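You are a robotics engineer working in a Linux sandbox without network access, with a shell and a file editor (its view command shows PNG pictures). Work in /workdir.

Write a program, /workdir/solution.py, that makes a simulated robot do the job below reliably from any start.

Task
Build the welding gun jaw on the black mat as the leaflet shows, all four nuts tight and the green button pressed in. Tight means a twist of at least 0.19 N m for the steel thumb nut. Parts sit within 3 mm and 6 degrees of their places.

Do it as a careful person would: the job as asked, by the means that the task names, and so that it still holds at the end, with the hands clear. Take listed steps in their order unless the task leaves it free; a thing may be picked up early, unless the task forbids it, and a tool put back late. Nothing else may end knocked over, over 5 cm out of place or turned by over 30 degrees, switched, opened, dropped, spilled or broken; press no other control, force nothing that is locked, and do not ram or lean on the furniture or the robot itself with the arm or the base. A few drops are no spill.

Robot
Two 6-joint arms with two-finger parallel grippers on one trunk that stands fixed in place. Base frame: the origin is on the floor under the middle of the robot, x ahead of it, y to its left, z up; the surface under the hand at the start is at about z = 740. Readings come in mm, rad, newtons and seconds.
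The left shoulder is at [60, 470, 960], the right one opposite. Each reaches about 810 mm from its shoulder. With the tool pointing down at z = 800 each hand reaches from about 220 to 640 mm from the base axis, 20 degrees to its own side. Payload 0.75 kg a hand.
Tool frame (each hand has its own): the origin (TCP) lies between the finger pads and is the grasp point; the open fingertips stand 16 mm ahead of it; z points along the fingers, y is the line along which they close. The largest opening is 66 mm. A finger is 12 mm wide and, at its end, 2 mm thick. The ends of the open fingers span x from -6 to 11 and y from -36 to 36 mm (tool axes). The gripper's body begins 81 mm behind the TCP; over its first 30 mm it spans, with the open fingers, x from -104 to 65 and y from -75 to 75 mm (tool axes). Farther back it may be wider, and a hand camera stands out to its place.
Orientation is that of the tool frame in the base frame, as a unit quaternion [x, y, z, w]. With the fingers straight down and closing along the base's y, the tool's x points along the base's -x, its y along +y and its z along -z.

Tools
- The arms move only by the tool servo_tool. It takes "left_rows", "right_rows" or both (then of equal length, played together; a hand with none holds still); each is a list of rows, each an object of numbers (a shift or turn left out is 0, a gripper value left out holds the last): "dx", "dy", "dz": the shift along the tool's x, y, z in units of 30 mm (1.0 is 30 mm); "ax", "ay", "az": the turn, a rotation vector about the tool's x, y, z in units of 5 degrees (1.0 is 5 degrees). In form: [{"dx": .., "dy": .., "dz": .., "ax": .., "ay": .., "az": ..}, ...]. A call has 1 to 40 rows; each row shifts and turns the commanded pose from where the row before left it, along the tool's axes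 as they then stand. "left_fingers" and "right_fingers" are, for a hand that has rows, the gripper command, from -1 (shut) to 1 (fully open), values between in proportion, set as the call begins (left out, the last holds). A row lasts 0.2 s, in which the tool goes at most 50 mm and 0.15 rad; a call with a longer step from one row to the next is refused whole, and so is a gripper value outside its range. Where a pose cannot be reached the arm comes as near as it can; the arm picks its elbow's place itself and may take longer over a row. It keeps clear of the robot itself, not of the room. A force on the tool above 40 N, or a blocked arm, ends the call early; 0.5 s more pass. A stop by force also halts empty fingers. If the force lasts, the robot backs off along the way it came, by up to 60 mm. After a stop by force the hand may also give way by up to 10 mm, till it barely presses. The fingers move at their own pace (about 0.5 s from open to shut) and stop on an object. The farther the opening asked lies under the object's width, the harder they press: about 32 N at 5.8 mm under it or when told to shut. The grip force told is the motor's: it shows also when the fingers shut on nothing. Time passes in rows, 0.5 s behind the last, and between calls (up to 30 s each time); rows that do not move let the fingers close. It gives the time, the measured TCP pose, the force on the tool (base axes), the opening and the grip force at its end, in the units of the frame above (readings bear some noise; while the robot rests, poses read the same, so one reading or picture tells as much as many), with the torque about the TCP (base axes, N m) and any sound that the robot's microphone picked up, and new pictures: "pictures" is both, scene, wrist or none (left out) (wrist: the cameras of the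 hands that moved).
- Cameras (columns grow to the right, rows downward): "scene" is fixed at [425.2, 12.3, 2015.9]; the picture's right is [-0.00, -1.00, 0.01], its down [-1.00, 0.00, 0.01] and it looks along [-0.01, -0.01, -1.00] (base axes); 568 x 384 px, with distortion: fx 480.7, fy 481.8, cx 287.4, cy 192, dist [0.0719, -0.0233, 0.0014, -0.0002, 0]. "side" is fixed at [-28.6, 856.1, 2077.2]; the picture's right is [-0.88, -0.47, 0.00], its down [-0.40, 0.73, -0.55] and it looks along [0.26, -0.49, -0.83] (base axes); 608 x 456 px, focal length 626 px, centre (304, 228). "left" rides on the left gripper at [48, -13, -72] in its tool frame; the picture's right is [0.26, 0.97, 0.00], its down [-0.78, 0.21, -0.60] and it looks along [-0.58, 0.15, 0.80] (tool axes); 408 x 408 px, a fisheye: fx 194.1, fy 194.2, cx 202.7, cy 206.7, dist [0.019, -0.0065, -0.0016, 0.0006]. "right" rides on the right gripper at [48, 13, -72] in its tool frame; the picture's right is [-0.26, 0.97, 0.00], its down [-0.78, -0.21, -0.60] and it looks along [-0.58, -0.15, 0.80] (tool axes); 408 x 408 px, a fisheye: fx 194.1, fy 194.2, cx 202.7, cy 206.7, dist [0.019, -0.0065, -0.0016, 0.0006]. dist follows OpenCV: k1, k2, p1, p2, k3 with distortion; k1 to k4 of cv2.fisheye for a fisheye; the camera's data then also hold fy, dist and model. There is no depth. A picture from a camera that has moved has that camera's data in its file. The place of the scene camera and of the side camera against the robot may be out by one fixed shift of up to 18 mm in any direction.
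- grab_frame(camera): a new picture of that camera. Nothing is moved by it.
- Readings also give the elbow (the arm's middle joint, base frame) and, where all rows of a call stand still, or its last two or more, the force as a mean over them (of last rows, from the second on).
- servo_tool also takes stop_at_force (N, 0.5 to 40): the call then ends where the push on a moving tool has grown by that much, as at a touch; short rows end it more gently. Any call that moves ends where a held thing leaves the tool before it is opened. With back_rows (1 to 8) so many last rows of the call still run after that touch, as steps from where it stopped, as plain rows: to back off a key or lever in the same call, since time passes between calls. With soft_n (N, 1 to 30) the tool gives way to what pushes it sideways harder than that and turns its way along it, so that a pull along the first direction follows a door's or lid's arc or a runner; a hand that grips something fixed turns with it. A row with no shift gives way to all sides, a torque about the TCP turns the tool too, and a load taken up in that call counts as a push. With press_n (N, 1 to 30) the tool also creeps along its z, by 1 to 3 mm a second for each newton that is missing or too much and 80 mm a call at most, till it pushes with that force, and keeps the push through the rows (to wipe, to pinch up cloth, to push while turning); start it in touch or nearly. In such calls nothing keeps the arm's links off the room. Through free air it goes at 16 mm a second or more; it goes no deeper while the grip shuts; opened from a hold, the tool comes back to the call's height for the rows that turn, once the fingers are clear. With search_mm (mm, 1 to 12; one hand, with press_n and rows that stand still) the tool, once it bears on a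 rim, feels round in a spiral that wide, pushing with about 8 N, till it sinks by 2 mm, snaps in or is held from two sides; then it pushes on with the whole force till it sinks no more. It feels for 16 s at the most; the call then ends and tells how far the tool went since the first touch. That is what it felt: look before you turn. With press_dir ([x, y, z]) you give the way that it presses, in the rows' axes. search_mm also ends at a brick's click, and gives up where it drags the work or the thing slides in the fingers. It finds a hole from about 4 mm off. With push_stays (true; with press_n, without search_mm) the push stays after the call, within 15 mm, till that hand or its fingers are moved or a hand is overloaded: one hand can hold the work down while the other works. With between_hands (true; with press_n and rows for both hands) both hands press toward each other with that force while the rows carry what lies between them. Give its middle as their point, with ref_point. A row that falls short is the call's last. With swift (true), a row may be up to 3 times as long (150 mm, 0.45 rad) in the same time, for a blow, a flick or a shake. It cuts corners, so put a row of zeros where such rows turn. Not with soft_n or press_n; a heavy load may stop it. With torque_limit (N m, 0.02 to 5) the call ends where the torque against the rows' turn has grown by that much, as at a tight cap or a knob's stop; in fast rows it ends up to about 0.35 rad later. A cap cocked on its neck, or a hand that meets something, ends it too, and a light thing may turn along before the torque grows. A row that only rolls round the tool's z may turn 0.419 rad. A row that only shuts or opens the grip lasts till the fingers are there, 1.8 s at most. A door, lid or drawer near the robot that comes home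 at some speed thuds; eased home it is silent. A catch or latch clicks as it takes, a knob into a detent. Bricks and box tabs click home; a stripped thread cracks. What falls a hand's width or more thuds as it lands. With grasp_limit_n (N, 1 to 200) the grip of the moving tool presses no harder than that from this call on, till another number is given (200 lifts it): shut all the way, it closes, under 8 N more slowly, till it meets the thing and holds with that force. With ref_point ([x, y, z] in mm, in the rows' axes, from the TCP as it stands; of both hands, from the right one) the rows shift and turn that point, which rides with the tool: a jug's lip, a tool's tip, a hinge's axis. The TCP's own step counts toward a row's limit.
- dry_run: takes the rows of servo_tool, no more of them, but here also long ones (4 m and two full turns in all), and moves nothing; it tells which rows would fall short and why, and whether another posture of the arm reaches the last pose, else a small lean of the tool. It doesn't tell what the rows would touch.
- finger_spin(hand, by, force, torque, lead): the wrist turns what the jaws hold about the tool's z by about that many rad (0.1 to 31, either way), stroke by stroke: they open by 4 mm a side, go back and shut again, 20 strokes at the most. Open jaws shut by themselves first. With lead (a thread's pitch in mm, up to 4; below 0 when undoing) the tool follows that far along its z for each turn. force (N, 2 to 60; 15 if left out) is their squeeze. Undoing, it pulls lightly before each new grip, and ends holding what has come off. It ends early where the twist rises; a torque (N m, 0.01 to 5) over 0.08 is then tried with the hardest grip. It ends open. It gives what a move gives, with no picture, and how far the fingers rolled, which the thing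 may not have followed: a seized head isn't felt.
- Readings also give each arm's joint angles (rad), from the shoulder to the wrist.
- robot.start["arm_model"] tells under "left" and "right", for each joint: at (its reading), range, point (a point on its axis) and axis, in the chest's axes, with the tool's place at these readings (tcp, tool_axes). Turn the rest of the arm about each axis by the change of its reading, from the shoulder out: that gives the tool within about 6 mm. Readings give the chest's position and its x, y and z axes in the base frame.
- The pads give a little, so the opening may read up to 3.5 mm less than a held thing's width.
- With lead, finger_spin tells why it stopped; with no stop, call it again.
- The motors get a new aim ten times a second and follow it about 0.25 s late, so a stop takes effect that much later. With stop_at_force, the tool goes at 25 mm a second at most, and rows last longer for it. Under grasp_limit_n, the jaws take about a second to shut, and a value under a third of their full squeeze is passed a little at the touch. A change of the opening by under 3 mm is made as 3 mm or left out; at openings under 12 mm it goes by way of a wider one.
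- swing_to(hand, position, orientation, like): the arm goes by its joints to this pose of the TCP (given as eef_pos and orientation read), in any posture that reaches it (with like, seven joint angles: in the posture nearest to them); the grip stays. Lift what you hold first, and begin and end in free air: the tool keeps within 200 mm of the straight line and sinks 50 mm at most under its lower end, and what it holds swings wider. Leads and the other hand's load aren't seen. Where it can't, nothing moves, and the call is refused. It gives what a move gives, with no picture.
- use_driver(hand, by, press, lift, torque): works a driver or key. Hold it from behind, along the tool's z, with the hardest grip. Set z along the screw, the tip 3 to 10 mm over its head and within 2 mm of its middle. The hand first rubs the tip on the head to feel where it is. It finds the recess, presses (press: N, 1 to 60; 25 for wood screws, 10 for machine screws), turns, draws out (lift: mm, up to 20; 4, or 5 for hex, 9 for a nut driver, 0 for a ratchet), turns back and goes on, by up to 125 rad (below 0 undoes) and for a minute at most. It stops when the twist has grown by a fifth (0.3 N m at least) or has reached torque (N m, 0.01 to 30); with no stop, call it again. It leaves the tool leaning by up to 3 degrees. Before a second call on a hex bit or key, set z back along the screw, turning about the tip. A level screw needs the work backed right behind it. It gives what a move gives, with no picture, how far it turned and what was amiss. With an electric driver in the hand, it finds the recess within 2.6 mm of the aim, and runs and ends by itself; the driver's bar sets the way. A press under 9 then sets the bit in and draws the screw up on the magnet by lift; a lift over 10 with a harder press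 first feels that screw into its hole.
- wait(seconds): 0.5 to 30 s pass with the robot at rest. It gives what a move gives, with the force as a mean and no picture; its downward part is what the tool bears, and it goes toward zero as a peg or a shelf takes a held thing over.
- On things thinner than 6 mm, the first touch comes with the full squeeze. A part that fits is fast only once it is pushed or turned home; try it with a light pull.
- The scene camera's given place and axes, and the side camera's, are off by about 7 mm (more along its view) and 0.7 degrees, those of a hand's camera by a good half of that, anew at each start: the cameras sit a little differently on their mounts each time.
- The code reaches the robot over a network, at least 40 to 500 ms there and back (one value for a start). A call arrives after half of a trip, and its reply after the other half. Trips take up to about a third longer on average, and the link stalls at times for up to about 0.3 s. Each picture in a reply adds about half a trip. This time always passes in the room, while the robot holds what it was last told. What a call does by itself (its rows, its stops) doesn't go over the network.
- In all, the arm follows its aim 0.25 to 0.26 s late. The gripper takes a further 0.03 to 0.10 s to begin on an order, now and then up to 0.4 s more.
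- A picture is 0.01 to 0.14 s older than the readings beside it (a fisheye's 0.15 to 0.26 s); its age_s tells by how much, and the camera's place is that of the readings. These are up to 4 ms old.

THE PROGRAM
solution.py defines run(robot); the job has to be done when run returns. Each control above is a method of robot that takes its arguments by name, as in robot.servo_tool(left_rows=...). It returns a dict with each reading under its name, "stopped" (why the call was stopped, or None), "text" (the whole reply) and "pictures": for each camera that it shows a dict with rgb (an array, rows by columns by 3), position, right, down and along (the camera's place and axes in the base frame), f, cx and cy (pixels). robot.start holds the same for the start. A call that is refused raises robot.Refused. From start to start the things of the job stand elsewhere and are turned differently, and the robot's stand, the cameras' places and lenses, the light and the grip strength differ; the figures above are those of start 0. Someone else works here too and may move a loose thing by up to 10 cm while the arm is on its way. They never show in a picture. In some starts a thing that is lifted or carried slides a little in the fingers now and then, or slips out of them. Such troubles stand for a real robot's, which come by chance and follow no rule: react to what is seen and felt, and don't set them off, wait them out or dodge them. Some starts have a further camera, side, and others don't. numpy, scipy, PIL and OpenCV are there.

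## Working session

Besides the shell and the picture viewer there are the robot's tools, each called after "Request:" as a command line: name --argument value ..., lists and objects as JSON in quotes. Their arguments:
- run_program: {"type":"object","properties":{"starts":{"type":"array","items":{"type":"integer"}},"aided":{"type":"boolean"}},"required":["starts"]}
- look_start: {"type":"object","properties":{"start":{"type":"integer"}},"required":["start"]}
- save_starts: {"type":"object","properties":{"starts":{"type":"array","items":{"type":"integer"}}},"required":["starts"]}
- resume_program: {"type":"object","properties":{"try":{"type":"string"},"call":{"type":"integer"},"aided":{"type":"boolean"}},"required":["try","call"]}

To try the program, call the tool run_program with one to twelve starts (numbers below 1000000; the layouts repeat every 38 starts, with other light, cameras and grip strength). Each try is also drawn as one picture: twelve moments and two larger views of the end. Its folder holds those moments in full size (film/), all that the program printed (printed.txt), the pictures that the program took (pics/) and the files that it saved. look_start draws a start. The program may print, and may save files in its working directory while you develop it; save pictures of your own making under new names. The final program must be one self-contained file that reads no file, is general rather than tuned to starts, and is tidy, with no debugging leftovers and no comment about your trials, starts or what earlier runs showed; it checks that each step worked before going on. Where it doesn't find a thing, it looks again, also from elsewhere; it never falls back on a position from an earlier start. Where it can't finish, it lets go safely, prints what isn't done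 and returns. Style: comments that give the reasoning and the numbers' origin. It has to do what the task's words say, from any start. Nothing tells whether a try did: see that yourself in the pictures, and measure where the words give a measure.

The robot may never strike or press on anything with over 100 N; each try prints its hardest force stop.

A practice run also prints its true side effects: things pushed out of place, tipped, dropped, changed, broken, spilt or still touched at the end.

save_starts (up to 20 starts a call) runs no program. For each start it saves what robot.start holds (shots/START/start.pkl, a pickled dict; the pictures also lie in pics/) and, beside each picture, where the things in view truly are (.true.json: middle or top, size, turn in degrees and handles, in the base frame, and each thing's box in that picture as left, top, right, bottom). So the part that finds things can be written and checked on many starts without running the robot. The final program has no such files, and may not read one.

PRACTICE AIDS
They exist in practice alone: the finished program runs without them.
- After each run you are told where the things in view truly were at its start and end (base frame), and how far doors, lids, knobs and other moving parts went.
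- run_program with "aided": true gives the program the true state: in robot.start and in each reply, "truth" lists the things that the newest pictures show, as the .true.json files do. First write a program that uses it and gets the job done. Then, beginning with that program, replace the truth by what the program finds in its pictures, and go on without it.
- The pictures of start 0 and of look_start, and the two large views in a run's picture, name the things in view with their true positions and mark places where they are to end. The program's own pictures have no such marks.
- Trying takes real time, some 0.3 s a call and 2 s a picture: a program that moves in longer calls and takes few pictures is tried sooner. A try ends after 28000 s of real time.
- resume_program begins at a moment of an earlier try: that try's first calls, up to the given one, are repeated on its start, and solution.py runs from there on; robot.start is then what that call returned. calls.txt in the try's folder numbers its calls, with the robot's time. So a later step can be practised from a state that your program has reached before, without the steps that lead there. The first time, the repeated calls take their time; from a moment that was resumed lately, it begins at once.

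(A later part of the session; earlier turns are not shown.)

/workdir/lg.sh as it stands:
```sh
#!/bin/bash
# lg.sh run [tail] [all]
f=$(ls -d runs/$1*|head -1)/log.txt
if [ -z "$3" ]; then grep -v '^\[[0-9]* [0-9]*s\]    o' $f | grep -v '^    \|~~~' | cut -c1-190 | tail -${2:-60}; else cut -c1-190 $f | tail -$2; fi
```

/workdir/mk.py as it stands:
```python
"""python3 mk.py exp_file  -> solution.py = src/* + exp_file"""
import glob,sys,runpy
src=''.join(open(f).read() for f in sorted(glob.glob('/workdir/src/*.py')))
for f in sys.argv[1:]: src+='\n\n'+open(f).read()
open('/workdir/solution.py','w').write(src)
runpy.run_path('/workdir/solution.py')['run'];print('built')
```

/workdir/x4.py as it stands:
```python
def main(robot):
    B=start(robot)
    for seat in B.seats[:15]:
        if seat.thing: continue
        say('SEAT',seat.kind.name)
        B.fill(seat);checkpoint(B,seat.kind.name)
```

```bash
cd /workdir && cat src/g_finder* | head -300
```

```text
# ----------------------------------------------------------------------------------------------
# Finding things whose places are not known
# ----------------------------------------------------------------------------------------------
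def wood_colour(views):
    """The bench is most of what a hand's camera sees below it, and the only large thing of its hue."""
    colours = np.vstack([log_colours(view.rgb[20:200:4, 60:350:4]).reshape(-1, 3) for view in views])
    return np.median(colours[(abs(colours[:, :2] - (0.26, -0.37)) < (0.18, 0.23)).all(1) & (colours[:, 2] > 4.2)], 0)


def tints(rgb, wood):
    """Colours as PAINTS has them; taking off the wood's removes the camera's cast and exposure."""
    return log_colours(rgb) - wood.astype(np.float32)


def likeness(tint, paint, shade=1.0):
    """0 to 1: how well colours suit a paint, from full light to this much of the way to shade."""
    lit, shaded, scatter = np.array(PAINTS[paint], np.float32)
    off, way = (tint - lit) / scatter, (shaded - lit) / scatter * np.float32(shade)
    off -= np.clip(off @ way / (way @ way), 0, 1)[..., None] * way
    return 1 / (1 + (np.einsum("...i,...i", off, off) / 6) ** 2)


class Sheet:
    """A picture as it falls on the bench's plane, where every solid's image is convex."""
    CELL, HALF = 2.0, 165

    def __init__(self, view):
        self.view, self.eye = view, view.eye.copy()
        steps = np.arange(-self.HALF, self.HALF) * self.CELL
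        points = np.stack(np.broadcast_arrays(self.eye[0] + steps[:, None], self.eye[1] + steps, TABLE), -1)
        pixels = view.pixels(points).astype(np.float32)
        self.rgb = cv2.remap(cv2.GaussianBlur(view.rgb, (3, 3), 0.6), pixels, None, cv2.INTER_LINEAR)
        free = view.sees(points[::3, ::3].reshape(-1, 3)).reshape(len(steps) // 3, -1).astype(np.uint8)
        free = cv2.erode(cv2.resize(free, self.rgb.shape[:2], interpolation=cv2.INTER_NEAREST), np.ones((13, 13)))
        # Slanting views are coarse and see less behind things.
        self.weight = (free * np.clip(1.15 - (np.hypot(steps[:, None], steps) / steps[-1]) ** 2 * 1.15, 0, 1)).astype(np.float32)
        self.odd = None

    def channel(self, name):
        if name == "edges":
            return edge_field(self.rgb.astype(np.float32) @ View.MIX.T, lambda slope: self.view.clarity(0.7 * slope))
        return self.odd if name == "odd" else likeness(tints(self.rgb, self.view.arm.wood), name)

    def cells(self, points, parts=1):
        """Where points show, as (column, row), in these parts of a cell."""
        stretch = (self.eye[2] - TABLE) / np.maximum(self.eye[2] - points[:, 2:], 20)
        return np.rint(parts * ((points[:, 1::-1] - self.eye[1::-1]) * stretch / self.CELL + self.HALF)).astype(np.int32)

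    def mark_odd(self, things, bench):
        """Marks the colours and edges that the known things don't account for."""
        size, near = self.weight.shape, np.ones((3, 3))
        faces, labels, lines = [None, ("wood", 1.0)], np.zeros(size, np.uint8), np.zeros((*size, 3), np.float32)
        cv2.fillConvexPoly(labels, self.cells(bench), 1)
        rim = cv2.polylines(np.zeros(size, np.uint8), [self.cells(bench)], True, 1, 7)
        things = [t for t in things if norm((t.middle - self.eye)[:2]) < self.HALF * self.CELL + t.shape.radius]
        pieces = [(apply(t.T, np.vstack([p.skin[:, :3], p.creases[:, :3]])), p, t.kind) for t in things for p in t.shape.pieces]
        blind = np.zeros(size, np.uint8)
        for points, piece, kind in sorted(pieces, key=lambda entry: entry[0][:, 2].max() + (entry[1].paint == "hole")):
            outline = cv2.convexHull(self.cells(points))
            if piece.paint == "hole":
                cv2.fillConvexPoly(labels, cv2.convexHull(self.cells(points[points[:, 2] > points[:, 2].max() - 1.5])), 0)
            elif len(piece.limbs) or kind in (LEAFLET, CYLINDER):  # round metal has highlights and mirror images all over
                cv2.fillConvexPoly(labels if kind is TRAY else blind, outline, int(kind is not TRAY))
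            else:
                top = cv2.convexHull(self.cells(points[points[:, 2] > points[:, 2].max() - 1.5]))
                for polygon, face in ((outline, (piece.paint, 1.3)), (top, (piece.paint, 0.45))):
                    faces += [face] * (face not in faces)
                    cv2.fillConvexPoly(labels, polygon, faces.index(face))
        for thing in things:
            known = self.view.lines_of(thing.shape, thing.T)
            ends = [self.cells(known["points"] + 4 * way * known["tangents"]) for way in (-1, 1)]
            across = unit(np.diff([self.cells(known["points"] + way * known["tangents"], 100) for way in (-1, 1)], axis=0)[0][:, ::-1] * (1, -1))
            for a, b, direction in zip(*ends, doubled(across)):
                cv2.line(lines, tuple(map(int, a)), tuple(map(int, b)), (*map(float, direction), 1), 3)
        tint, field = tints(self.rgb, self.view.arm.wood), self.channel("edges")
        explained = cv2.dilate((labels == 0).astype(np.float32), near)
        for label, face in enumerate(faces[1:], 1):
            explained = np.maximum(explained, likeness(tint, *face) * cv2.dilate((labels == label).astype(np.uint8), near))
        # An edge is accounted for by a known line that runs nearby in the same direction.
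        edges = np.maximum(norm(field) - 1.3 * np.maximum((field * lines[..., :2]).sum(-1), 0), 0)
        self.blind = cv2.dilate(blind, near)
        odd = np.maximum((1 - explained) * (1 - 0.5 * lines[..., 2]), cv2.dilate(edges, np.ones((2, 2))))
        self.odd = (odd * (1 - 0.7 * rim) * (1 - self.blind)).astype(np.float32)


class Relief:
    """What several pictures show at each place of the bench and each height above it."""
    CORNER, SIZE = np.array([150.0, -660]), (345, 700)  # all that the hands can reach

    def __init__(self, views):
        self.sheets = [Sheet(view) for view in views]
        self.layers = {}

    def gather(self, images, level):
        total = np.zeros(self.SIZE + images[0].shape[2:], np.float32)
        for sheet, image in zip(self.sheets, images):
            shrink = 1 - level / (sheet.eye[2] - TABLE)
            row, column = (sheet.eye[:2] - self.CORNER) / Sheet.CELL - Sheet.HALF * shrink
            total += cv2.warpAffine(image, np.array([[shrink, 0, column], [0, shrink, row]]), self.SIZE[::-1])
        return total

    def layer(self, name, level, doubt=0.1):
        """A channel's mean over the pictures that see a place, with a prior of this weight for 'nothing there'."""
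        if (name, level) not in self.layers:
            if name == "seen":
                self.layers[name, level] = self.gather([sheet.weight for sheet in self.sheets], level)
            else:
                images = [(sheet.channel(name).T * sheet.weight.T).T for sheet in self.sheets]
                self.layers[name, level] = (self.gather(images, level).T / (self.layer("seen", level).T + doubt)).T
        return self.layers[name, level]

    def places(self, cells):
        return self.CORNER + np.asarray(cells) * Sheet.CELL

    def cells(self, points):
        return np.rint((points[:, 1::-1] - self.CORNER[::-1]) / Sheet.CELL).astype(np.int32)

    def bench(self):
        """The corners of the bench top as far as it shows."""
        wood = cv2.morphologyEx((self.layer("wood", 0) > 0.45).astype(np.uint8), cv2.MORPH_OPEN, np.ones((7, 7)))
        corners = self.places(cv2.convexHull(np.argwhere(wood).astype(np.int32))[:, 0])
        return np.c_[corners, np.full(len(corners), TABLE)]

    def draw(self, layer, anchors, paint, known, random, count=30000):
        """Poses (x, y, yaw) that lay one of anchors on a place of their paint that no known thing takes."""
        free = np.zeros(self.SIZE, np.uint8)
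        cv2.fillConvexPoly(free, self.cells(self.bench()), 1)
        for thing in known:
            for piece in thing.shape.pieces[:1] if thing.kind in (TRAY, LEAFLET) else thing.shape.pieces:
                if thing.kind in (TRAY, LEAFLET) or piece.paint == paint != "black":
                    cv2.fillConvexPoly(free, cv2.convexHull(self.cells(apply(thing.T, piece.skin[:, :3]))), 0)
        cells = np.argwhere(free & (cv2.blur(layer, (3, 3)) > 0.45))
        if not len(cells):
            return np.zeros((0, 3))
        yaws = random.uniform(-np.pi, np.pi, count)
        arms = np.exp(1j * yaws) * (random.choice(anchors, count)[:, :2] @ (1, 1j))
        return np.c_[self.places(random.choice(cells, count)) - np.c_[arms.real, arms.imag], yaws]

    def search(self, kind, R, level, random, known, beside=None, near=None):
        """Likely poses (score, T) of a large thing that rests with rotation R on this level, off the known things."""
        T = shifted(pose(R=R), -Z * ((kind.shape.cloud @ R[2]).min() - level))
        skin, paints = apply(T, kind.shape.skin[:, :3]), kind.shape.paint
        eye = apply(inverse(T), Z * 1e4)
        up = (kind.shape.skin[:, 3:] @ R[2] > 0.45) & (skin[:, 2] < 45) & ~kind.shape.hides(kind.shape.skin[:, :3], eye)
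        lines = kind.shape.lines(eye)
        lines = some(lines, lines["facing"] & ~kind.shape.hides(lines["points"], eye) & (abs(lines["tangents"] @ R[2]) < 0.5))
        points, across = apply(T, lines["points"]), unit(np.cross(lines["tangents"] @ R.T, Z))
        lines = some(dict(points=points, across=across, outward=unit(lines["outward"] @ R.T * (1, 1, 0))), points[:, 2] < 45)
        # Probes: (layer, points, directions of edges or None, weight). The layers are made at one height each.
        height = lambda points: int(4 * round(np.median(points[:, 2]) / 4))
        pick = random.permutation(len(lines["points"]))[:70]
        probes = [("edges", lines["points"][pick], lines["across"][pick], 1.2)]
        for paint in set(paints[up]):
            probes.append((paint, random.permutation(skin[up & (paints == paint)])[:30], None, (paints[up] == paint).mean() ** 0.5))
        main, anchors = max(probes[1:], key=lambda probe: probe[3])[:2]
        ring = lines["points"][pick] + 7 * lines["outward"][pick]
        ring = ring[~kind.shape.hides(apply(inverse(T), ring * (1, 1, 0)), eye, 3)]
        probes.append((beside, ring, None, 0.7) if beside else (main, ring, None, -0.7))
        layers = [self.layer(name, height(points)) for name, points, _, _ in probes]

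        def score(poses, blur):
            total, (c, s) = 0, np.array([np.cos(poses[:, 2:]), np.sin(poses[:, 2:])], np.float32)
            for layer, (_, points, across, weight) in zip(layers, probes):
                x, y = points[:, :2].T.astype(np.float32) / Sheet.CELL
                origin = ((poses[:, :2] - self.CORNER) / Sheet.CELL).astype(np.float32)
                values = cv2.remap(cv2.GaussianBlur(layer, (0, 0), blur), origin[:, 1:] + s * x + c * y, origin[:, :1] + c * x - s * y, cv2.INTER_LINEAR)
                if across is not None:  # the sheets' columns run along y, their rows along x
                    values = blur * (values * doubled(np.stack([s * across[:, 0] + c * across[:, 1], c * across[:, 0] - s * across[:, 1]], -1))).sum(-1)
                total = total + weight * values.mean(1)
            return total / sum(max(probe[3], 0) for probe in probes)

        poses = self.draw(self.layer(main, height(anchors)), anchors, main, known, random) if near is None else (
            near + random.uniform(-1, 1, (4000, 3)) * (70, 70, 0.35))
        if not len(poses):
            return []
        for blur, keep, jitter in ((2.5, 400, 7), (2, 300, 4), (1.5, 200, 2.5), (1, 100, 1.2), (1, 60, 0)):
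            scores = score(poses, blur)
            order = np.argsort(-scores)
            # One survivor for each neighbourhood of poses, so that the second best place stays in the race.
            _, first = np.unique(np.floor(poses[order] / (12, 12, 0.25)), axis=0, return_index=True)
            best = order[np.sort(first)[:keep]]
            noise = random.normal(size=(25, len(best), 3)) * jitter * (1, 1, 1.5 / kind.shape.radius)
            noise[0] = 0
            found, poses = poses[best], (poses[best] + noise).reshape(-1, 3)
        distinct = []
        for merit, (x, y, yaw) in zip(scores[best], found):
            U = flat_pose(x, y, TABLE, yaw) @ T
            if all(norm(gap(U, other) * [1, 1, 1, 50, 50, 50]) > 20 for _, other in distinct):
                distinct.append((merit, U))
        return distinct[:6]


class Glance:
    """The part of a picture round one place, for trying out what small thing might be there."""
    HALF = 52

    def __init__(self, sheet, place):
        view = self.view = sheet.view
        self.scale = min(1.0, 1.1 * norm(place - view.eye) / view.focal[0])  # close pictures are scaled down to about 1 px a mm
        self.centre = view.pixels(place)
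        steps = np.arange(-self.HALF, self.HALF + 1) / self.scale
        pixels = (self.centre + np.stack(np.meshgrid(steps, steps), -1)).astype(np.float32)
        rgb = cv2.remap(view.rgb, pixels, None, cv2.INTER_LINEAR)
        self.tint = tints(rgb, view.arm.wood)
        self.edges = cv2.GaussianBlur(edge_field(rgb.astype(np.float32) @ View.MIX.T, view.clarity), (3, 3), 0.5)
        cells = ((view.on_level(pixels, TABLE) - sheet.eye)[..., 1::-1] / Sheet.CELL + Sheet.HALF).astype(np.float32)
        self.odd = cv2.remap(cv2.dilate(sheet.odd, np.ones((2, 2))), cells, None, cv2.INTER_LINEAR)
        self.free = cv2.remap(sheet.weight, cells, None, cv2.INTER_NEAREST) > 0
        self.edges *= (self.free * (0.35 + 0.65 * cv2.dilate(self.odd, np.ones((5, 5)))))[..., None]
        self.paints = {}

    def spot(self, points):
        return (self.view.pixels(points) - self.centre) * self.scale + self.HALF

    def paint(self, name):
        if name not in self.paints:
            # Bare metal mirrors its surroundings, so a wall that doesn't stand out says little against it.
            doubt = 0.15 if name == "steel" else 0.4
            fits = likeness(self.tint, name)
            self.paints[name] = ((fits * self.odd * (1 + doubt) - doubt - 0.5 * (1 - fits) * self.odd) * self.free).astype(np.float32)
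        return self.paints[name]

    def merits(self, kind, T, shifts, others=()):
        """The evidence, in px of clear edge, for a thing of this kind at T shifted by each of shifts."""
        shape, view, eye = kind.shape, self.view, apply(inverse(T), self.view.eye)
        lines = view.lines_of(shape, T)
        skin, slant = apply(T, shape.skin[:, :3]), (shape.skin[:, 3:] * unit(eye - shape.skin[:, :3])).sum(1)
        points = np.vstack([lines["points"], skin])
        shown = np.r_[np.ones(len(lines["points"]), bool), slant > 0.25] & ~shape.hides(apply(inverse(T), points), eye)
        if others:
            shown[shown] = view.sees(points[shown], others)
        lines, facing = some(lines, shown[:len(lines["points"])]), shown[len(lines["points"]):]
        per_mm = self.scale * view.focal[0] / norm(eye - shape.middle)
        _, normals, _ = view.across(lines["points"], lines["tangents"])
        lengths = 2.5 * per_mm * norm(np.cross(lines["tangents"], unit(lines["points"] - view.eye)))
        middle = apply(T, shape.middle)
        moves = (self.spot(middle + shifts) - self.spot(middle))[:, None]
        total = (((View.sample(self.edges, self.spot(lines["points"]) + moves) * doubled(normals)).sum(-1) - 0.14) * lengths).sum(1)
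        if facing.any():
            area = cv2.contourArea(cv2.convexHull(self.spot(skin).astype(np.float32))) * facing.sum() / (slant > 0.25).sum()
            total += 0.13 * area * View.sample(self.paint(shape.paint[0]), self.spot(skin[facing]) + moves) @ (slant[facing] / slant[facing].sum())
        return total


class Finder(Scene):
    LOOSE = spread((3, 3, 2.5), (2.5, 2.5, 2))

    def __init__(self):
        super().__init__()
        self.bench = None  # the corners of the bench top
        self.unknown = []  # places where something shows that is none of the known things
        self.refuted = []  # (kind, place) that a close look has ruled out

    def settle(self, views):
        """Steadies the views that show known things, the most telling ones first."""
        sure = [thing for thing in self.things if thing.sure]
        amount = lambda view: sum(len(lines["points"]) for *_, lines in self.sightings(view, [t for t in sure if t not in view.used], 330))
        for count, view in sorted(((amount(view), view) for view in views), key=lambda pair: -pair[0]):
            if count > 30:
                self.steady(view)

    def start_over(self):
        """Fits all pictures anew to all that has been found, since early fits to few lines can have gone astray."""
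        self.P[:] = 0
        for member in self.members:
            self.P[member.slot, member.slot] = member.prior
        for arm in {view.arm for view in self.views}:
            present = arm.q
            arm.tool.errors.values[:] = 0
            arm.tool.absorb(-arm.tool.rest)
            for view in self.views:
                if view.arm is arm:
                    arm.tool.moved_to(view.q)
                    view.frame.reset(np.eye(4), np.zeros((6, 6)), arm.camera)
                    view.frame.hang_on(None)
                    view.used = set()
            arm.tool.moved_to(present)
        self.settle(self.views)

    def facing(self, thing, views, most=6):
        """The views that show most of a thing."""
        seen = [(sum(1 / norm(lines["points"] - view.eye) ** 2), view) for v in views for view, _, lines in self.sightings(v, [thing])]
        return [view for _, view in sorted(seen, key=lambda pair: -pair[0])[:most]]

    def find_base(self, views):
        """The first things to be found, in pictures whose poses are still several degrees off."""
        rough, tried = RESTING + spread((10, 10, 0.5), (0, 0, 3)), []
        for _, T in Relief(views).search(BASE, np.eye(3), 2, self.random, [], "black")[:4]:
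            plate = self.put(BASE, T, rough)
            shares = [(self.fit([view], [plate]).share(), view) for view in self.facing(plate, views, 4)]
            self.forget(plate)
            if shares:
                tried.append((np.mean([share for share, _ in shares]), T, max(shares, key=lambda pair: pair[0])[1]))
        share, T, view = max(tried, key=lambda entry: entry[0], default=(0, None, None))
        if share > 0.55:
            plate = self.put(BASE, T, rough)
            plate.prior = RESTING + spread((3.5, 3.5, 0.5), (0, 0, 2))
            self.steady(view)
```

```bash
cd /workdir && cat src/g_finder* | tail -n +301; ls runs
```

```text
            self.settle(self.facing(plate, [other for other in views if other.arm is view.arm], 4))
        return share > 0.55

    def overlap(self, kind, T, leave_out=()):
        """The share of a thing that would lie inside known things."""
        skin = kind.shape.skin[::1 + len(kind.shape.skin) // 300]
        points = apply(T, skin[:, :3] - 1.5 * skin[:, 3:])
        inside = np.zeros(len(points), bool)
        for thing in self.things:
            if thing not in leave_out and norm(thing.middle - apply(T, kind.shape.middle)) < thing.shape.radius + kind.shape.radius:
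                inside |= thing.shape.sunk(apply(inverse(thing.T), points), 1)
        return inside.mean()

    def behind_mat(self):
        """(x, y, yaw) of a leaflet that stands a hand's width behind the mat and faces the robot."""
        return np.r_[apply(self.one(BASE).T, (105, 225, 0))[:2], -np.pi / 2]

    def find_large(self, kind, relief, views):
        """Looks for one more thing of a large kind."""
        hints = dict(beside="wood", near=self.behind_mat()) if kind is LEAFLET else dict(beside="wood") if kind is MAT else {}
        guesses = [(merit, T) for R in kind.rests for level in ((0, 12) if kind is STRIP else (0,))
                   for merit, T in relief.search(kind, R, level, self.random, self.things, **hints)]
        if kind is RACK:  # its strips hide most of it, but tell where it may be
            guesses += [(0.5, flat_pose(*apply(strip.T, (0, y, 0))[:2], TABLE, heading(strip.T)))
                        for strip in self.all(STRIP) for y in (-29, 29) if strip.middle[2] > TABLE + 12]
        vacant = lambda T: kind is MAT or self.overlap(kind, T) < 0.12 and all(
            norm((twin.middle - apply(T, kind.shape.middle))[:2]) > 20 for twin in self.all(kind))
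        guesses = sorted((guess for guess in guesses if vacant(guess[1])), key=lambda guess: -guess[0])
        level = RESTING + spread((3.5, 15 if kind is LEAFLET else 3.5, 0), (0, 0, 2))
        tried = []
        for merit, T in guesses[:6]:
            if merit > max(0.05, 0.7 * guesses[0][0]):
                # First as lying level; only if that fits badly as leaning on something.
                for handicap, covariance in ((0, level), (0.06, self.LOOSE), (0.08, 9 * self.LOOSE))[:3 if kind in MOVABLE else 1]:
                    thing = self.put(kind, T, about_middle(kind, T, covariance))
                    match = self.fit(self.facing(thing, views, 4), [thing])
                    self.forget(thing)
                    found = nudged(T, match.steps.reshape(-1, 6).mean(0)) if match and handicap else T
                    if match and vacant(found):
                        tried.append((match.share() + 0.6 * merit - handicap, match.share(), found, self.LOOSE if handicap else level))
                    if not match or match.share() > 0.75:
                        break
        _, share, T, covariance = max(tried, key=lambda entry: entry[0], default=(0, 0, None, None))
        if share < (0.3 if kind in (LEAFLET, RACK) else 0.5):  # these two are only kept clear of
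            return None
        thing = self.put(kind, T, about_middle(kind, T, covariance))
        match = self.fit(self.facing(thing, views, 6), [thing])
        match.keep()
        thing.share, thing.sure = match.share(), kind not in (LEAFLET, RACK)
        return thing

    def find_furniture(self):
        """Finds the large things in the first round of pictures, each find steadying the pictures for the next."""
        if not self.find_base(self.views):
            return False
        for kinds in ((MAT,), (TRAY, STRAIGHT, HOOKED), (TOP, STRIP, STRIP, CYLINDER), (TRAY, STRAIGHT, HOOKED, TOP, STRIP, CYLINDER, RACK, LEAFLET)):
            if RACK in kinds:
                self.start_over()
            else:
                self.settle([view for view in self.views if TOP in kinds or view.arm.side == "left"])
            steadied = {view.arm for view in self.views if view.used}
            views = [view for view in self.views if view.arm in steadied]
            relief = Relief(views)
            for kind in kinds:
                if self.lacking([kind]):
                    self.find_large(kind, relief, views)
        self.bench = relief.bench()
        return True

    def supports(self, place, radius=9):
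        """The heights above the bench of what a small thing at this place could stand on, or in."""
        around = np.vstack([place * (1, 1, 0), place * (1, 1, 0) + radius * circle(Z, 6)])
        heights = np.arange(62, -1, -0.5)
        column = (around[:, None] + (TABLE + heights[:, None]) * Z).reshape(-1, 3)
        solid = np.zeros(len(column), bool)
        levels = set()
        for thing in self.things:
            if thing.kind not in (LEAFLET, *SMALL) and norm((thing.middle - place)[:2]) < thing.shape.radius + radius:
                solid |= thing.shape.depth(apply(inverse(thing.T), column)) < 0
                for x, y, z0, z1, _ in thing.shape.bores:
                    if norm((apply(thing.T, (x, y, z1)) - place)[:2]) < radius:
                        levels |= {thing.T[2, 3] - TABLE + z for z in (z0, z0 + 5)}
        solid[len(heights) - 1::len(heights)] = True
        levels |= set(heights[solid.reshape(len(around), -1).argmax(1)])
        levels = sorted(levels)
        return [level for k, level in enumerate(levels) if k == 0 or level - levels[k - 1] > 1.4]

    def oddities(self, relief, things):
        """Places (x, y, z) where all pictures show something that is not known, the clearest first."""
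        for sheet in relief.sheets:
            sheet.mark_odd(things, self.bench)
        levels, layers = (8, 16, 26, 36), []
        for level in levels:
            seen = relief.gather([sheet.weight * (1 - sheet.blind) for sheet in relief.sheets], level)
            odd = relief.gather([sheet.weight * (1 - sheet.blind) * cv2.GaussianBlur(sheet.odd, (0, 0), 2) for sheet in relief.sheets], level)
            layers.append(odd / (seen + 0.35))
        best, level = np.max(layers, 0), np.argmax(layers, 0)
        inner = cv2.fillConvexPoly(np.zeros(relief.SIZE, np.uint8), relief.cells(self.bench), 1)
        best *= cv2.erode(inner, np.ones((5, 5)))
        cells = np.argwhere((best >= cv2.dilate(best, np.ones((13, 13)))) & (best > 0.22))
        cells = cells[np.argsort(-best[tuple(cells.T)])[:40]]
        return [(best[tuple(cell)], np.r_[relief.places(cell), TABLE + levels[level[tuple(cell)]]]) for cell in cells]

    def guesses(self, glances, place, kinds):
        """(merit, kind, T) for each way in which a thing of these kinds could be at a place, best first."""
        levels, found = self.supports(place), []
        for kind in kinds:
            steps = np.arange(-6, 7) * 1.5 if kind is not WHITE_WASHER else np.arange(-14, 15) * 2.0
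            grid = np.array(list(itertools.product(steps, steps, np.array(levels) - levels[0])))
            if sum(np.maximum(glance.paint(kind.shape.paint[0])[36:-36, 36:-36], 0).sum() for glance in glances) < 6 * len(glances):
                continue
            for R in kind.rests + ([rot(Y * a * DEG) for a in (35, 60, 120, 145)] if kind is NUT and len(levels) > 1 else []):
                yaws = [0] if abs(R[2, 2]) > 0.99 else np.arange(0, 180 if kind.two_faced else 360, 30) * DEG
                best = []
                for yaw in yaws:
                    T = kind.resting(rot(Z * yaw) @ R, *place[:2], TABLE + levels[0])
                    merits = sum(glance.merits(kind, T, grid) for glance in glances)
                    best.append((merits.max(), kind, shifted(T, grid[merits.argmax()])))
                found.append(max(best, key=lambda guess: guess[0]))
        return sorted(found, key=lambda guess: -guess[0])

    def identify(self, sheets, place, kinds):
        """What is at a place: (merit per picture, share of its lines seen, kind, T) for the likeliest answers."""
        others = [(t.shape, t.T) for t in self.things if t.kind is not MAT]
        around = place + 8 * np.vstack([circle(Z, 4), Z])
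        sheets = [(sheet.view.sees(around, others).mean() ** 2 / norm(place - sheet.eye), sheet) for sheet in sheets]
        sheets = [sheet for worth, sheet in sorted(sheets, key=lambda pair: -pair[0])[:4] if worth > 1 / 450]
        if not sheets:
            return []
        glances, answers = [Glance(sheet, place) for sheet in sheets], []
        guesses = self.guesses(glances, place, kinds)
        for merit, kind, T in guesses[:5]:
            if merit > 0.5 * max(guesses[0][0], 0):
                upright = abs(T[2, 2]) > 0.99
                thing = self.put(kind, T, about_middle(kind, T, spread((1.2, 1.2, 1.5), (2, 2, 0) if upright else 9)))
                match = self.fit([sheet.view for sheet in sheets], [thing], least=3)
                self.forget(thing)
                if match:
                    T = nudged(T, match.steps.reshape(-1, 6).mean(0))
                    merit = sum(glance.merits(kind, T, np.zeros((1, 3)), others)[0] for glance in glances)
                    answers.append((merit / len(glances), match.share(), kind, T))
        return sorted(answers, key=lambda answer: -answer[0])

    def confirm(self, thing):
        """Decides afresh, from the present close pictures, what small part is at a thing's place and how it lies."""
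        others = [other for other in self.things if other is not thing]
        sheets = [Sheet(view) for view in self.views]
        for sheet in sheets:
            sheet.mark_odd(others, self.bench)
        self.things.remove(thing)
        answers = self.identify(sheets, thing.middle, SMALL)
        self.things.append(thing)
        self.answers = answers
        own = [answer for answer in answers if answer[2] is thing.kind and answer[0] > max(6, 0.75 * answers[0][0])]
        if own:
            T = own[0][3]
            thing.reset(T, about_middle(thing.kind, T, spread(1, (1, 1, 0) if abs(T[2, 2]) > 0.99 else 4)))
            match = self.fit(self.views, [thing], least=3)
            match.keep()
        else:
            self.refuted.append((thing.kind, thing.middle))
        return bool(own)

    def lacking(self, kinds):
        return [kind for kind in kinds for _ in range(kind.count - len(self.all(kind)))]

    def find_small(self, relief):
        """Adds the small parts that are lacking and show in a relief."""
        odd = self.oddities(relief, self.things)
        lacking = set(self.lacking(SMALL))
        tries = [(place, lacking) for _, place in odd]
        # Washers hardly stand out of the tray, but its stands are made for them.
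        tries += [(apply(tray.T, (x, y, 29)), lacking & {WHITE_WASHER, BROWN_WASHER}) for tray in self.all(TRAY) for x, y, _ in TRAY_STANDS]
        answers = [(*answer, k) for k, (place, kinds) in enumerate(tries) for answer in self.identify(relief.sheets, place, kinds)]
        self.answers, explained = answers, set()
        for merit, share, kind, T, k in sorted(answers, key=lambda answer: -answer[0]):
            ruled_out = [thing.middle for thing in self.all(*SMALL)] + [place for refuted, place in self.refuted if refuted is kind and merit < 25]
            taken = any(norm(place - apply(T, kind.shape.middle)) < 11 for place in ruled_out)
            if merit > 4 and share > 0.3 and self.lacking([kind]) and k not in explained and not taken and self.overlap(kind, T) < 0.3:
                thing = self.put(kind, T, about_middle(kind, T, spread(1, (1.5, 1.5, 0) if abs(T[2, 2]) > 0.99 else 5)))
                thing.merit, thing.share, thing.sure = merit, share, False
                explained.add(k)
        self.unknown = [place for _, place in odd if all(norm((thing.middle - place)[:2]) > thing.shape.radius + 4 for thing in self.all(*SMALL))]


def about_middle(kind, T, covariance):
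    """The covariance of a pose whose turns are about the thing's middle, not its origin."""
    M = carry(-T[:3, :3] @ kind.shape.middle)
    return M @ covariance @ M.T
003_start0
004_start20
005_start20
006_start11
006_start26
006_start27
006_start6
007_start11
007_start27
008_start41
008_start42
009_start41
010_start41
011_start41
012_start0
012_start1
012_start10
012_start11
012_start2
012_start3
012_start4
012_start5
012_start6
012_start7
012_start8
012_start9
013_start1
013_start20
014_start1
015_start20
016_start1
016_start2
017_start1
018_start1
019_start1
020_start1
021_start1
```

```bash
cd /workdir && ls runs/021_start1/ | head -30; ./lg.sh 021 30; python3 mk.py dv.py x4.py
```

```text
calls.txt
ck_183_560.8.pkl
ck_187_576.7.pkl
film
film.png
log.txt
moves.pkl
o000.jpg
o001.jpg
o002.jpg
o003.jpg
o004.jpg
o005.jpg
o006.jpg
o007.jpg
o008.jpg
o009.jpg
o010.jpg
o011.jpg
o012.jpg
o013.jpg
o014.jpg
pics
printed.txt
solution.py
[165 0s] restored /workdir/runs/020_start1/ck_165_508.9.pkl 0.017999999999999905
[165 0s] SEAT white washer
[169 524s]   confirm True [527. 342. 768.] [('washer', 152, 0.85, 0)] cpu0.6
[169 524s]   plan left cost 1.64 tilt 22 q6 -90 open 64 rise 0.0  -> GOAL [454. -46. 775.] tilt 23 q6 9 open 64 rise 1.9  cpu0.1
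[173 532s]   hold w45.5 mid [ 3.77  0.   11.46]
[174 535s]   plan left cost 1.58  -> GOAL [454. -46. 775.] tilt 23 q6 9 open 62 rise 3.7  cpu0.0
[175 542s]      gate 38.0 h 77.7 miss [-7.15 -2.88 -0.34  0.75  0.51]
[176 544s]      gate 38.0 h 62.9 miss [-0.63 -2.94 -0.29  0.42 -0.02]
[177 546s]      gate 38.0 h 40.6 miss [-0.31  1.68  0.72 -0.51 -0.08]
[178 548s]      gate 38.0 h 36.9 miss [ 1.5   2.13  0.31 -0.55  0.33]
[178 548s]      wobble
[179 552s]      gate 38.0 h 36.3 miss [ 0.58  1.43  0.18 -0.48  0.08]
[180 555s]      gate 38.0 h 39.9 miss [ 0.06  0.44  0.37 -0.05  0.03]
[181 557s]      gate 38.0 h 35.7 miss [ 0.97  0.76  0.31 -0.26 -0.05]
[183 561s]   RESULT [1.42 1.03 0.8 ] tilt 5.6 base [403.19  75.01] -89.8
[183 561s]     TRUE white thrust washer [125.3  51.3  37.2] yaw 165.0 tilt 6 foot/top [30.7 44.7]
[183 561s]     TRUE white thrust washer [124.2  50.3  11.2] yaw -165.0 tilt 1 foot/top [ 8.7 14.7]
[183 561s] CHECKPOINT white washer
[183 561s] SEAT brown strip
[187 577s]   plan NONE cpu0.4
[187 577s]   plan NONE cpu6.1
[187 577s] Traceback (most recent call last):
  File "solution.py", line 2397, in run
  File "solution.py", line 2422, in main
  File "solution.py", line 2289, in fill
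  File "solution.py", line 2264, in carry
<run_path>.Trouble: there is no way to move the brown strip

[187 577s] CHECKPOINT fail
built
```

Request:
resume_program --try "021_start1" --call 183 --aided true

```text
start 1: the program ran to its end; ended at 906 s after 117 calls; force stops 0; side effects: none; picture: runs/022_start1/film.png
truly, at the start (base frame, mm): brown insulating strip middle [294.0, -340.0, 755.0], turned -86.0 degrees; white insulating sleeve middle [248.0, 92.0, 755.0], turned -121.0 degrees; white thrust washer middle [530.0, 337.0, 769.0], turned -90.0 degrees; brown insulating washer middle [530.0, 187.0, 768.0], turned -90.0 degrees; brown insulating strip middle [352.0, -336.0, 755.0], turned -86.0 degrees; white insulating sleeve middle [362.0, 170.0, 773.0], turned 4.0 degrees; white thrust washer middle [530.0, 262.0, 769.0], turned -90.0 degrees; brown insulating washer middle [475.0, 187.0, 768.0], turned -90.0 degrees; straight copper arm middle [293.0, -88.0, 749.0], turned -85.0 degrees; brass pivot bush middle [602.0, 365.0, 755.0], turned 129.0 degrees; hooked copper arm middle [280.0, 257.0, 749.0], turned -90.0 degrees; small air cylinder middle [416.0, -351.0, 754.0], turned -103.0 degrees; steel link pin middle [584.0, -32.0, 751.0], turned 41.0 degrees; black spacer middle [222.0, 237.0, 749.0], turned 93.0 degrees; blue handle plate middle [604.0, -393.0, 760.0], turned -52.0 degrees; green trigger button middle [614.0, 205.0, 749.0], turned 109.0 degrees
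truly, at the end (base frame, mm): brown insulating strip middle [406.0, 24.0, 778.0], turned 89.0 degrees; white thrust washer middle [455.0, -49.0, 778.0], turned 164.0 degrees; brown insulating washer middle [405.0, -23.0, 792.0], turned -136.0 degrees; brown insulating strip middle [406.0, 25.0, 754.0], turned 90.0 degrees; white thrust washer middle [454.0, -49.0, 754.0], turned -165.0 degrees; brown insulating washer middle [406.0, 71.0, 792.0], turned -119.0 degrees; straight copper arm middle [411.0, -56.0, 766.0], turned -91.0 degrees; brass pivot bush middle [455.0, -49.0, 766.0], turned 105.0 degrees; hooked copper arm middle [476.0, -87.0, 765.0], turned -90.0 degrees; small air cylinder middle [505.0, 15.0, 765.0], turned -90.0 degrees; steel link pin middle [505.0, -49.0, 769.0], turned 11.0 degrees; black spacer middle [505.0, 76.0, 772.0], turned -102.0 degrees; blue handle plate middle [457.0, 9.0, 801.0], turned -90.0 degrees; green trigger button middle [614.0, 205.0, 749.0], turned 109.0 degrees; steel thumb nut middle [304.0, 95.0, 748.0], turned -78.0 degrees; steel thumb nut middle [549.0, 405.0, 748.0], turned 35.0 degrees
```

```bash
cd /workdir && ./lg.sh 022 150
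```

```text
[183 0s] restored /workdir/runs/021_start1/ck_183_560.8.pkl 0.020999999999999908
[183 0s] SEAT brown strip
[187 577s]   plan right cost 1.34 tilt 8 q6 -47 open 46 rise 0.0  -> GOAL [403.  28. 783.] tilt 7 q6 141 open 46 rise 0.0  cpu0.1
[190 584s]   hold w29.0 mid [14.55  0.   15.46]
[191 586s]   plan right cost 1.18  -> GOAL [403.  28. 783.] tilt 8 q6 141 open 46 rise 0.7  cpu0.0
[193 599s]      gate 38.0 h 75.1 miss [ 0.31 -0.2  -0.19 -0.21  0.6 ]
[194 601s]      gate 38.0 h 63.6 miss [ 1.93 -1.09 -0.39 -0.05  0.12]
[195 603s]      gate 38.0 h 41.1 miss [ 0.15  0.13 -0.42 -0.05 -0.39]
[196 605s]      gate 38.0 h 35.3 miss [-0.81 -0.33 -0.31  0.19 -0.08]
[197 607s]      gate 38.0 h 35.2 miss [-1.33  0.09 -0.43  0.13  0.05]
[197 607s]      wobble
[198 611s]      gate 38.0 h 34.7 miss [-1.66  1.89 -0.04  0.25 -0.23]
[199 613s]      gate 38.0 h 35.1 miss [ 0.55  0.37 -0.54  0.13 -0.21]
[199 613s]      wobble
[200 617s]      gate 38.0 h 35.3 miss [-0.17  1.12 -0.44  0.35 -0.25]
[202 620s]   RESULT [1.4  0.68 1.65] tilt 3.5 base [404.12  74.69] -90.1
[202 620s]     TRUE brown insulating strip [50.7  2.  35.3] yaw 90.0 tilt 0 foot/top [32.7 38.7]
[202 620s]     TRUE brown insulating strip [49.7  2.  11.3] yaw 90.0 tilt 0 foot/top [ 8.7 14.7]
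[202 620s] CHECKPOINT brown strip
[202 620s] SEAT air cylinder
[204 630s]   plan right cost 2.74 tilt 37 q6 -137 open 41 rise 0.0  -> GOAL [504.  80. 751.] tilt 37 q6 -69 open 32 rise 0.0  cpu0.1
[204 630s]   plan right cost 2.74 tilt 37 q6 -137 open 41 rise 0.0  -> GOAL [504.  80. 751.] tilt 37 q6 -69 open 32 rise 0.0  cpu0.1
[208 640s]   hold w25.4 mid [9.55 0.03 9.16]
[209 641s]    track air cylinder 0.56
[209 641s]   plan right cost 2.40  -> GOAL [504.  80. 751.] tilt 36 q6 -69 open 33 rise 0.9  cpu0.0
[210 648s]      gate 62.0 h 75.0 miss [-0.45  0.33 -0.46 -0.51 -0.03]
[211 650s]    track air cylinder 0.68
[211 650s]      gate 62.0 h 60.7 miss [ 0.21 -1.16 -0.15 -0.43  0.32]
[212 652s]    track air cylinder 0.63
[212 652s]      gate 62.0 h 57.1 miss [ 0.67  0.17 -0.47  3.67 -0.3 ]
[213 656s]      gate 62.0 h 15.2 miss [-1.05  0.87  0.54  4.13 -0.51]
[213 656s]      wobble
[214 660s]    track air cylinder 0.65
[214 660s]      gate 62.0 h 14.2 miss [-0.92  0.94  0.4   3.93  0.31]
[215 662s]    track air cylinder 0.70
[215 662s]      gate 62.0 h 13.0 miss [-1.18  0.99  0.44  3.34  0.23]
[215 662s]      wobble
[216 666s]    track air cylinder 0.64
[216 666s]      gate 62.0 h 10.1 miss [-1.12  0.79  0.87  1.85 -0.52]
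[218 669s]    track air cylinder 0.69
[218 669s]   RESULT [-1.    1.41  0.71] tilt 1.9 base [403.29  74.53] -90.0
[218 669s]     TRUE small air cylinder [ 61.6 100.7  22.3] yaw -91.0 tilt 0 foot/top [ 8.7 36.7]
[218 669s] CHECKPOINT air cylinder
[218 669s] SEAT black spacer
[222 685s]   confirm True [219. 240. 750.] [('spacer', 96, 0.93, 2), ('spacer', 57, 0.63, 93), ('nut', 54, 0.28, 1), ('nut', 50, 0.36, 179)] cpu0.2
[222 685s]   plan left cost 1.23 tilt 8 q6 135 open 34 rise 0.0  -> GOAL [503.  79. 763.] tilt 8 q6 37 open 34 rise 0.0  cpu0.2
[223 692s]    track black spacer 0.00
[223 692s]   SEARCH black spacer [218.92 240.16 749.62]
[228 708s]   found black spacer [263. 176. 749.]
[230 714s]   confirm True [262. 176. 749.] [('spacer', 71, 0.88, 1)] cpu0.2
[230 714s]   plan left cost 1.19 tilt 7 q6 4 open 34 rise 0.0  -> GOAL [503.  80. 763.] tilt 8 q6 -143 open 34 rise 0.0  cpu0.1
[233 721s]   hold w16.9 mid [ 5.31  0.   11.5 ]
[234 723s]   plan left cost 1.16  -> GOAL [503.  80. 763.] tilt 7 q6 -143 open 34 rise 0.0  cpu0.0
[236 734s]    track black spacer 0.50
[236 734s]      gate 62.0 h 76.7 miss [-0.16 -1.07  0.48  0.67  0.16]
[237 736s]    track black spacer 0.00
[237 736s]      gate 62.0 h 62.9 miss [-1.64 -0.26  0.05  0.03 -0.2 ]
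[238 738s]    track black spacer 0.00
[238 738s]      gate 62.0 h 57.3 miss [-0.47 -0.32 -0.03  0.07 -0.12]
[239 741s]    track black spacer 0.00
[239 741s]      gate 62.0 h 20.4 miss [ 0.54  0.01  0.1  -0.   -0.08]
[241 744s]    track black spacer 0.67
[241 744s]   RESULT [0.24 0.19 1.69] tilt 1.3 base [403.42  74.04] -90.1
[241 744s]     TRUE black spacer [ -1.1 101.6  29.4] yaw -103.0 tilt 0 foot/top [20.7 38.7]
[241 744s] CHECKPOINT black spacer
[241 744s] SEAT link pin
[245 761s]   confirm True [584. -27. 751.] [('pin', 68, 0.96, 1)] cpu0.2
[245 761s]   plan right cost 2.11 tilt 31 q6 -8 open 30 rise 0.0  -> GOAL [503. -46. 757.] tilt 30 q6 53 open 30 rise 0.0  cpu0.0
[249 769s]   hold w12.6 mid [11.59 -0.03 21.56]
[250 771s]   plan right cost 1.74  -> GOAL [503. -46. 757.] tilt 31 q6 53 open 30 rise 0.0  cpu0.0
[251 774s]    track hooked arm 0.65
[251 774s]      gate 28 h 40.3 miss [-3.06 -4.47 -0.58  0.03  0.23]
[252 776s]    track hooked arm 0.64
[252 776s]    track air cylinder 0.65
[252 776s]      gate 28 h 30.7 miss [ 0.94  0.04 -1.17 -0.15 -0.27]
[253 779s]    track hooked arm 0.62
[253 779s]    track air cylinder 0.62
[253 779s]      gate 28 h 25.8 miss [-0.35  0.45 -0.51  0.    0.15]
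[254 780s]    track hooked arm 0.62
[254 780s]    track air cylinder 0.69
[254 780s]      gate 20 h 20.1 miss [ 0.92  2.33 -0.42 -0.53 -0.39]
[255 783s]    track hooked arm 0.64
[255 783s]      gate 20 h 17.2 miss [ 0.96  2.79 -0.23 -0.71 -0.22]
[256 784s]    track hooked arm 0.63
[256 784s]      gate 20 h 16.6 miss [ 1.33  2.72 -0.45 -0.69 -0.4 ]
[256 784s]      wobble
[257 788s]    track hooked arm 0.66
[257 788s]      gate 20 h 14.3 miss [ 0.49  0.91 -5.45 -3.06 -0.21]
[259 792s]   RESULT [-1.49  2.4  -0.24] tilt 0.7 base [403.53  74.48] -90.3
[259 792s]     TRUE steel link pin [123.  102.1  26.3] yaw 11.0 tilt 0 foot/top [14.7 37.7]
[259 792s] CHECKPOINT link pin
[259 792s] SEAT handle plate
[261 799s]   plan right cost 1.49 tilt 15 q6 -127 open 35 rise 0.0  -> GOAL [404.  75. 781.] tilt 15 q6 -45 open 35 rise 0.0  cpu0.0
[265 809s]   hold w19.8 mid [ 6.9  -3.2  13.15]
[266 811s]   plan right cost 1.30  -> GOAL [404.  75. 781.] tilt 15 q6 -45 open 37 rise 0.0  cpu0.0
[267 818s]      gate 62.0 h 76.0 miss [-0.98 -1.87  0.24 -0.24  0.22]
[268 820s]      gate 62.0 h 63.8 miss [ 1.45 -1.07 -0.58 -0.38  0.39]
[269 823s]      gate 62.0 h 58.4 miss [-0.95  0.29  0.26 -0.11 -0.15]
[270 827s]      gate 62.0 h 42.4 miss [-0.57  0.43  0.72  0.47  0.69]
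[270 827s]      wobble
[271 831s]      gate 62.0 h 39.5 miss [-0.69  0.66  0.31 -0.4   0.42]
[273 834s]   RESULT [ 0.01 -0.38  1.63] tilt 0.1 base [403.57  74.2 ] -90.4
[273 834s]     TRUE blue handle plate [63.8 52.9 58.3] yaw -91.0 tilt 0 foot/top [38.7 78.7]
[273 834s] CHECKPOINT handle plate
[273 834s] SEAT brown washer
[277 850s]   confirm True [473. 191. 767.] [('washer', 100, 0.99, 2)] cpu0.5
[277 850s]   plan left cost 1.19 tilt 2 q6 -18 open 40 rise 0.0  -> GOAL [404.  75. 789.] tilt 0 q6 -4 open 40 rise 3.0  cpu0.3
[280 856s]   hold w22.4 mid [ 2.74 -0.01 13.4 ]
[281 858s]   plan left cost 1.10  -> GOAL [404.  75. 789.] tilt 1 q6 -3 open 39 rise 3.2  cpu0.0
[282 862s]      gate 62.0 h 83.2 miss [-0.76  1.04  0.24 -0.43 -0.18]
[283 864s]      gate 62.0 h 63.4 miss [-0.36 -1.18 -0.17 -0.01  0.13]
[284 866s]      gate 62.0 h 60.8 miss [ 0.31 -0.34  0.   -0.44  0.08]
[284 866s]      wobble
[285 870s]      gate 62.0 h 57.5 miss [-0.01  0.57  0.17 -0.88 -0.12]
[286 872s]      gate 62.0 h 48.5 miss [-0.02  0.58 -0.12 -0.92 -0.12]
[288 875s]   RESULT [-0.11  0.24 -0.79] tilt 0.1 base [403.33  73.73] -90.0
[288 875s]     TRUE white thrust washer [122.7  51.7  35.3] yaw 164.0 tilt 1 foot/top [32.7 38.7]
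[288 875s]     TRUE white thrust washer [122.7  50.8  11.3] yaw -165.0 tilt 0 foot/top [ 8.7 14.7]
[288 875s]     TRUE brown insulating washer [ 2.8  1.6 49.3] yaw -119.0 tilt 0 foot/top [46.7 51.7]
[288 875s] CHECKPOINT brown washer
[288 875s] SEAT brown washer
[290 883s]   confirm True [528. 192. 768.] [('washer', 108, 0.99, 2)] cpu0.6
[290 883s]   plan left cost 1.33 tilt 5 q6 -17 open 40 rise 0.0  -> GOAL [404. -21. 789.] tilt 8 q6 5 open 40 rise 3.9  cpu0.2
[293 890s]   hold w22.4 mid [ 3.56  0.01 13.58]
[294 892s]   plan left cost 1.22  -> GOAL [404. -21. 789.] tilt 8 q6 5 open 39 rise 4.0  cpu0.0
[295 897s]      gate 62.0 h 96.1 miss [-1.73 -1.92 -0.07  0.43  0.03]
[296 899s]      gate 62.0 h 63.7 miss [-1.05  0.59  0.02  0.17 -0.27]
[297 901s]      gate 62.0 h 57.0 miss [-0.11  0.53 -0.05 -0.12 -0.05]
[298 903s]      gate 62.0 h 49.0 miss [ 0.14  0.54 -0.07 -0.31  0.01]
[300 906s]   RESULT [-0.39  0.3  -0.46] tilt 0.2 base [404.14  74.07] -90.2
[300 906s]     TRUE white thrust washer [122.9  51.2  35.3] yaw 164.0 tilt 1 foot/top [32.7 38.7]
[300 906s]     TRUE brown insulating washer [97.1  1.1 49.3] yaw -136.0 tilt 0 foot/top [46.7 51.7]
[300 906s]     TRUE white thrust washer [122.9  50.2  11.3] yaw -165.0 tilt 0 foot/top [ 8.7 14.7]
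[300 906s]     TRUE brown insulating washer [ 3.1  1.9 49.3] yaw -119.0 tilt 0 foot/top [46.7 51.7]
[300 906s] CHECKPOINT brown washer
```

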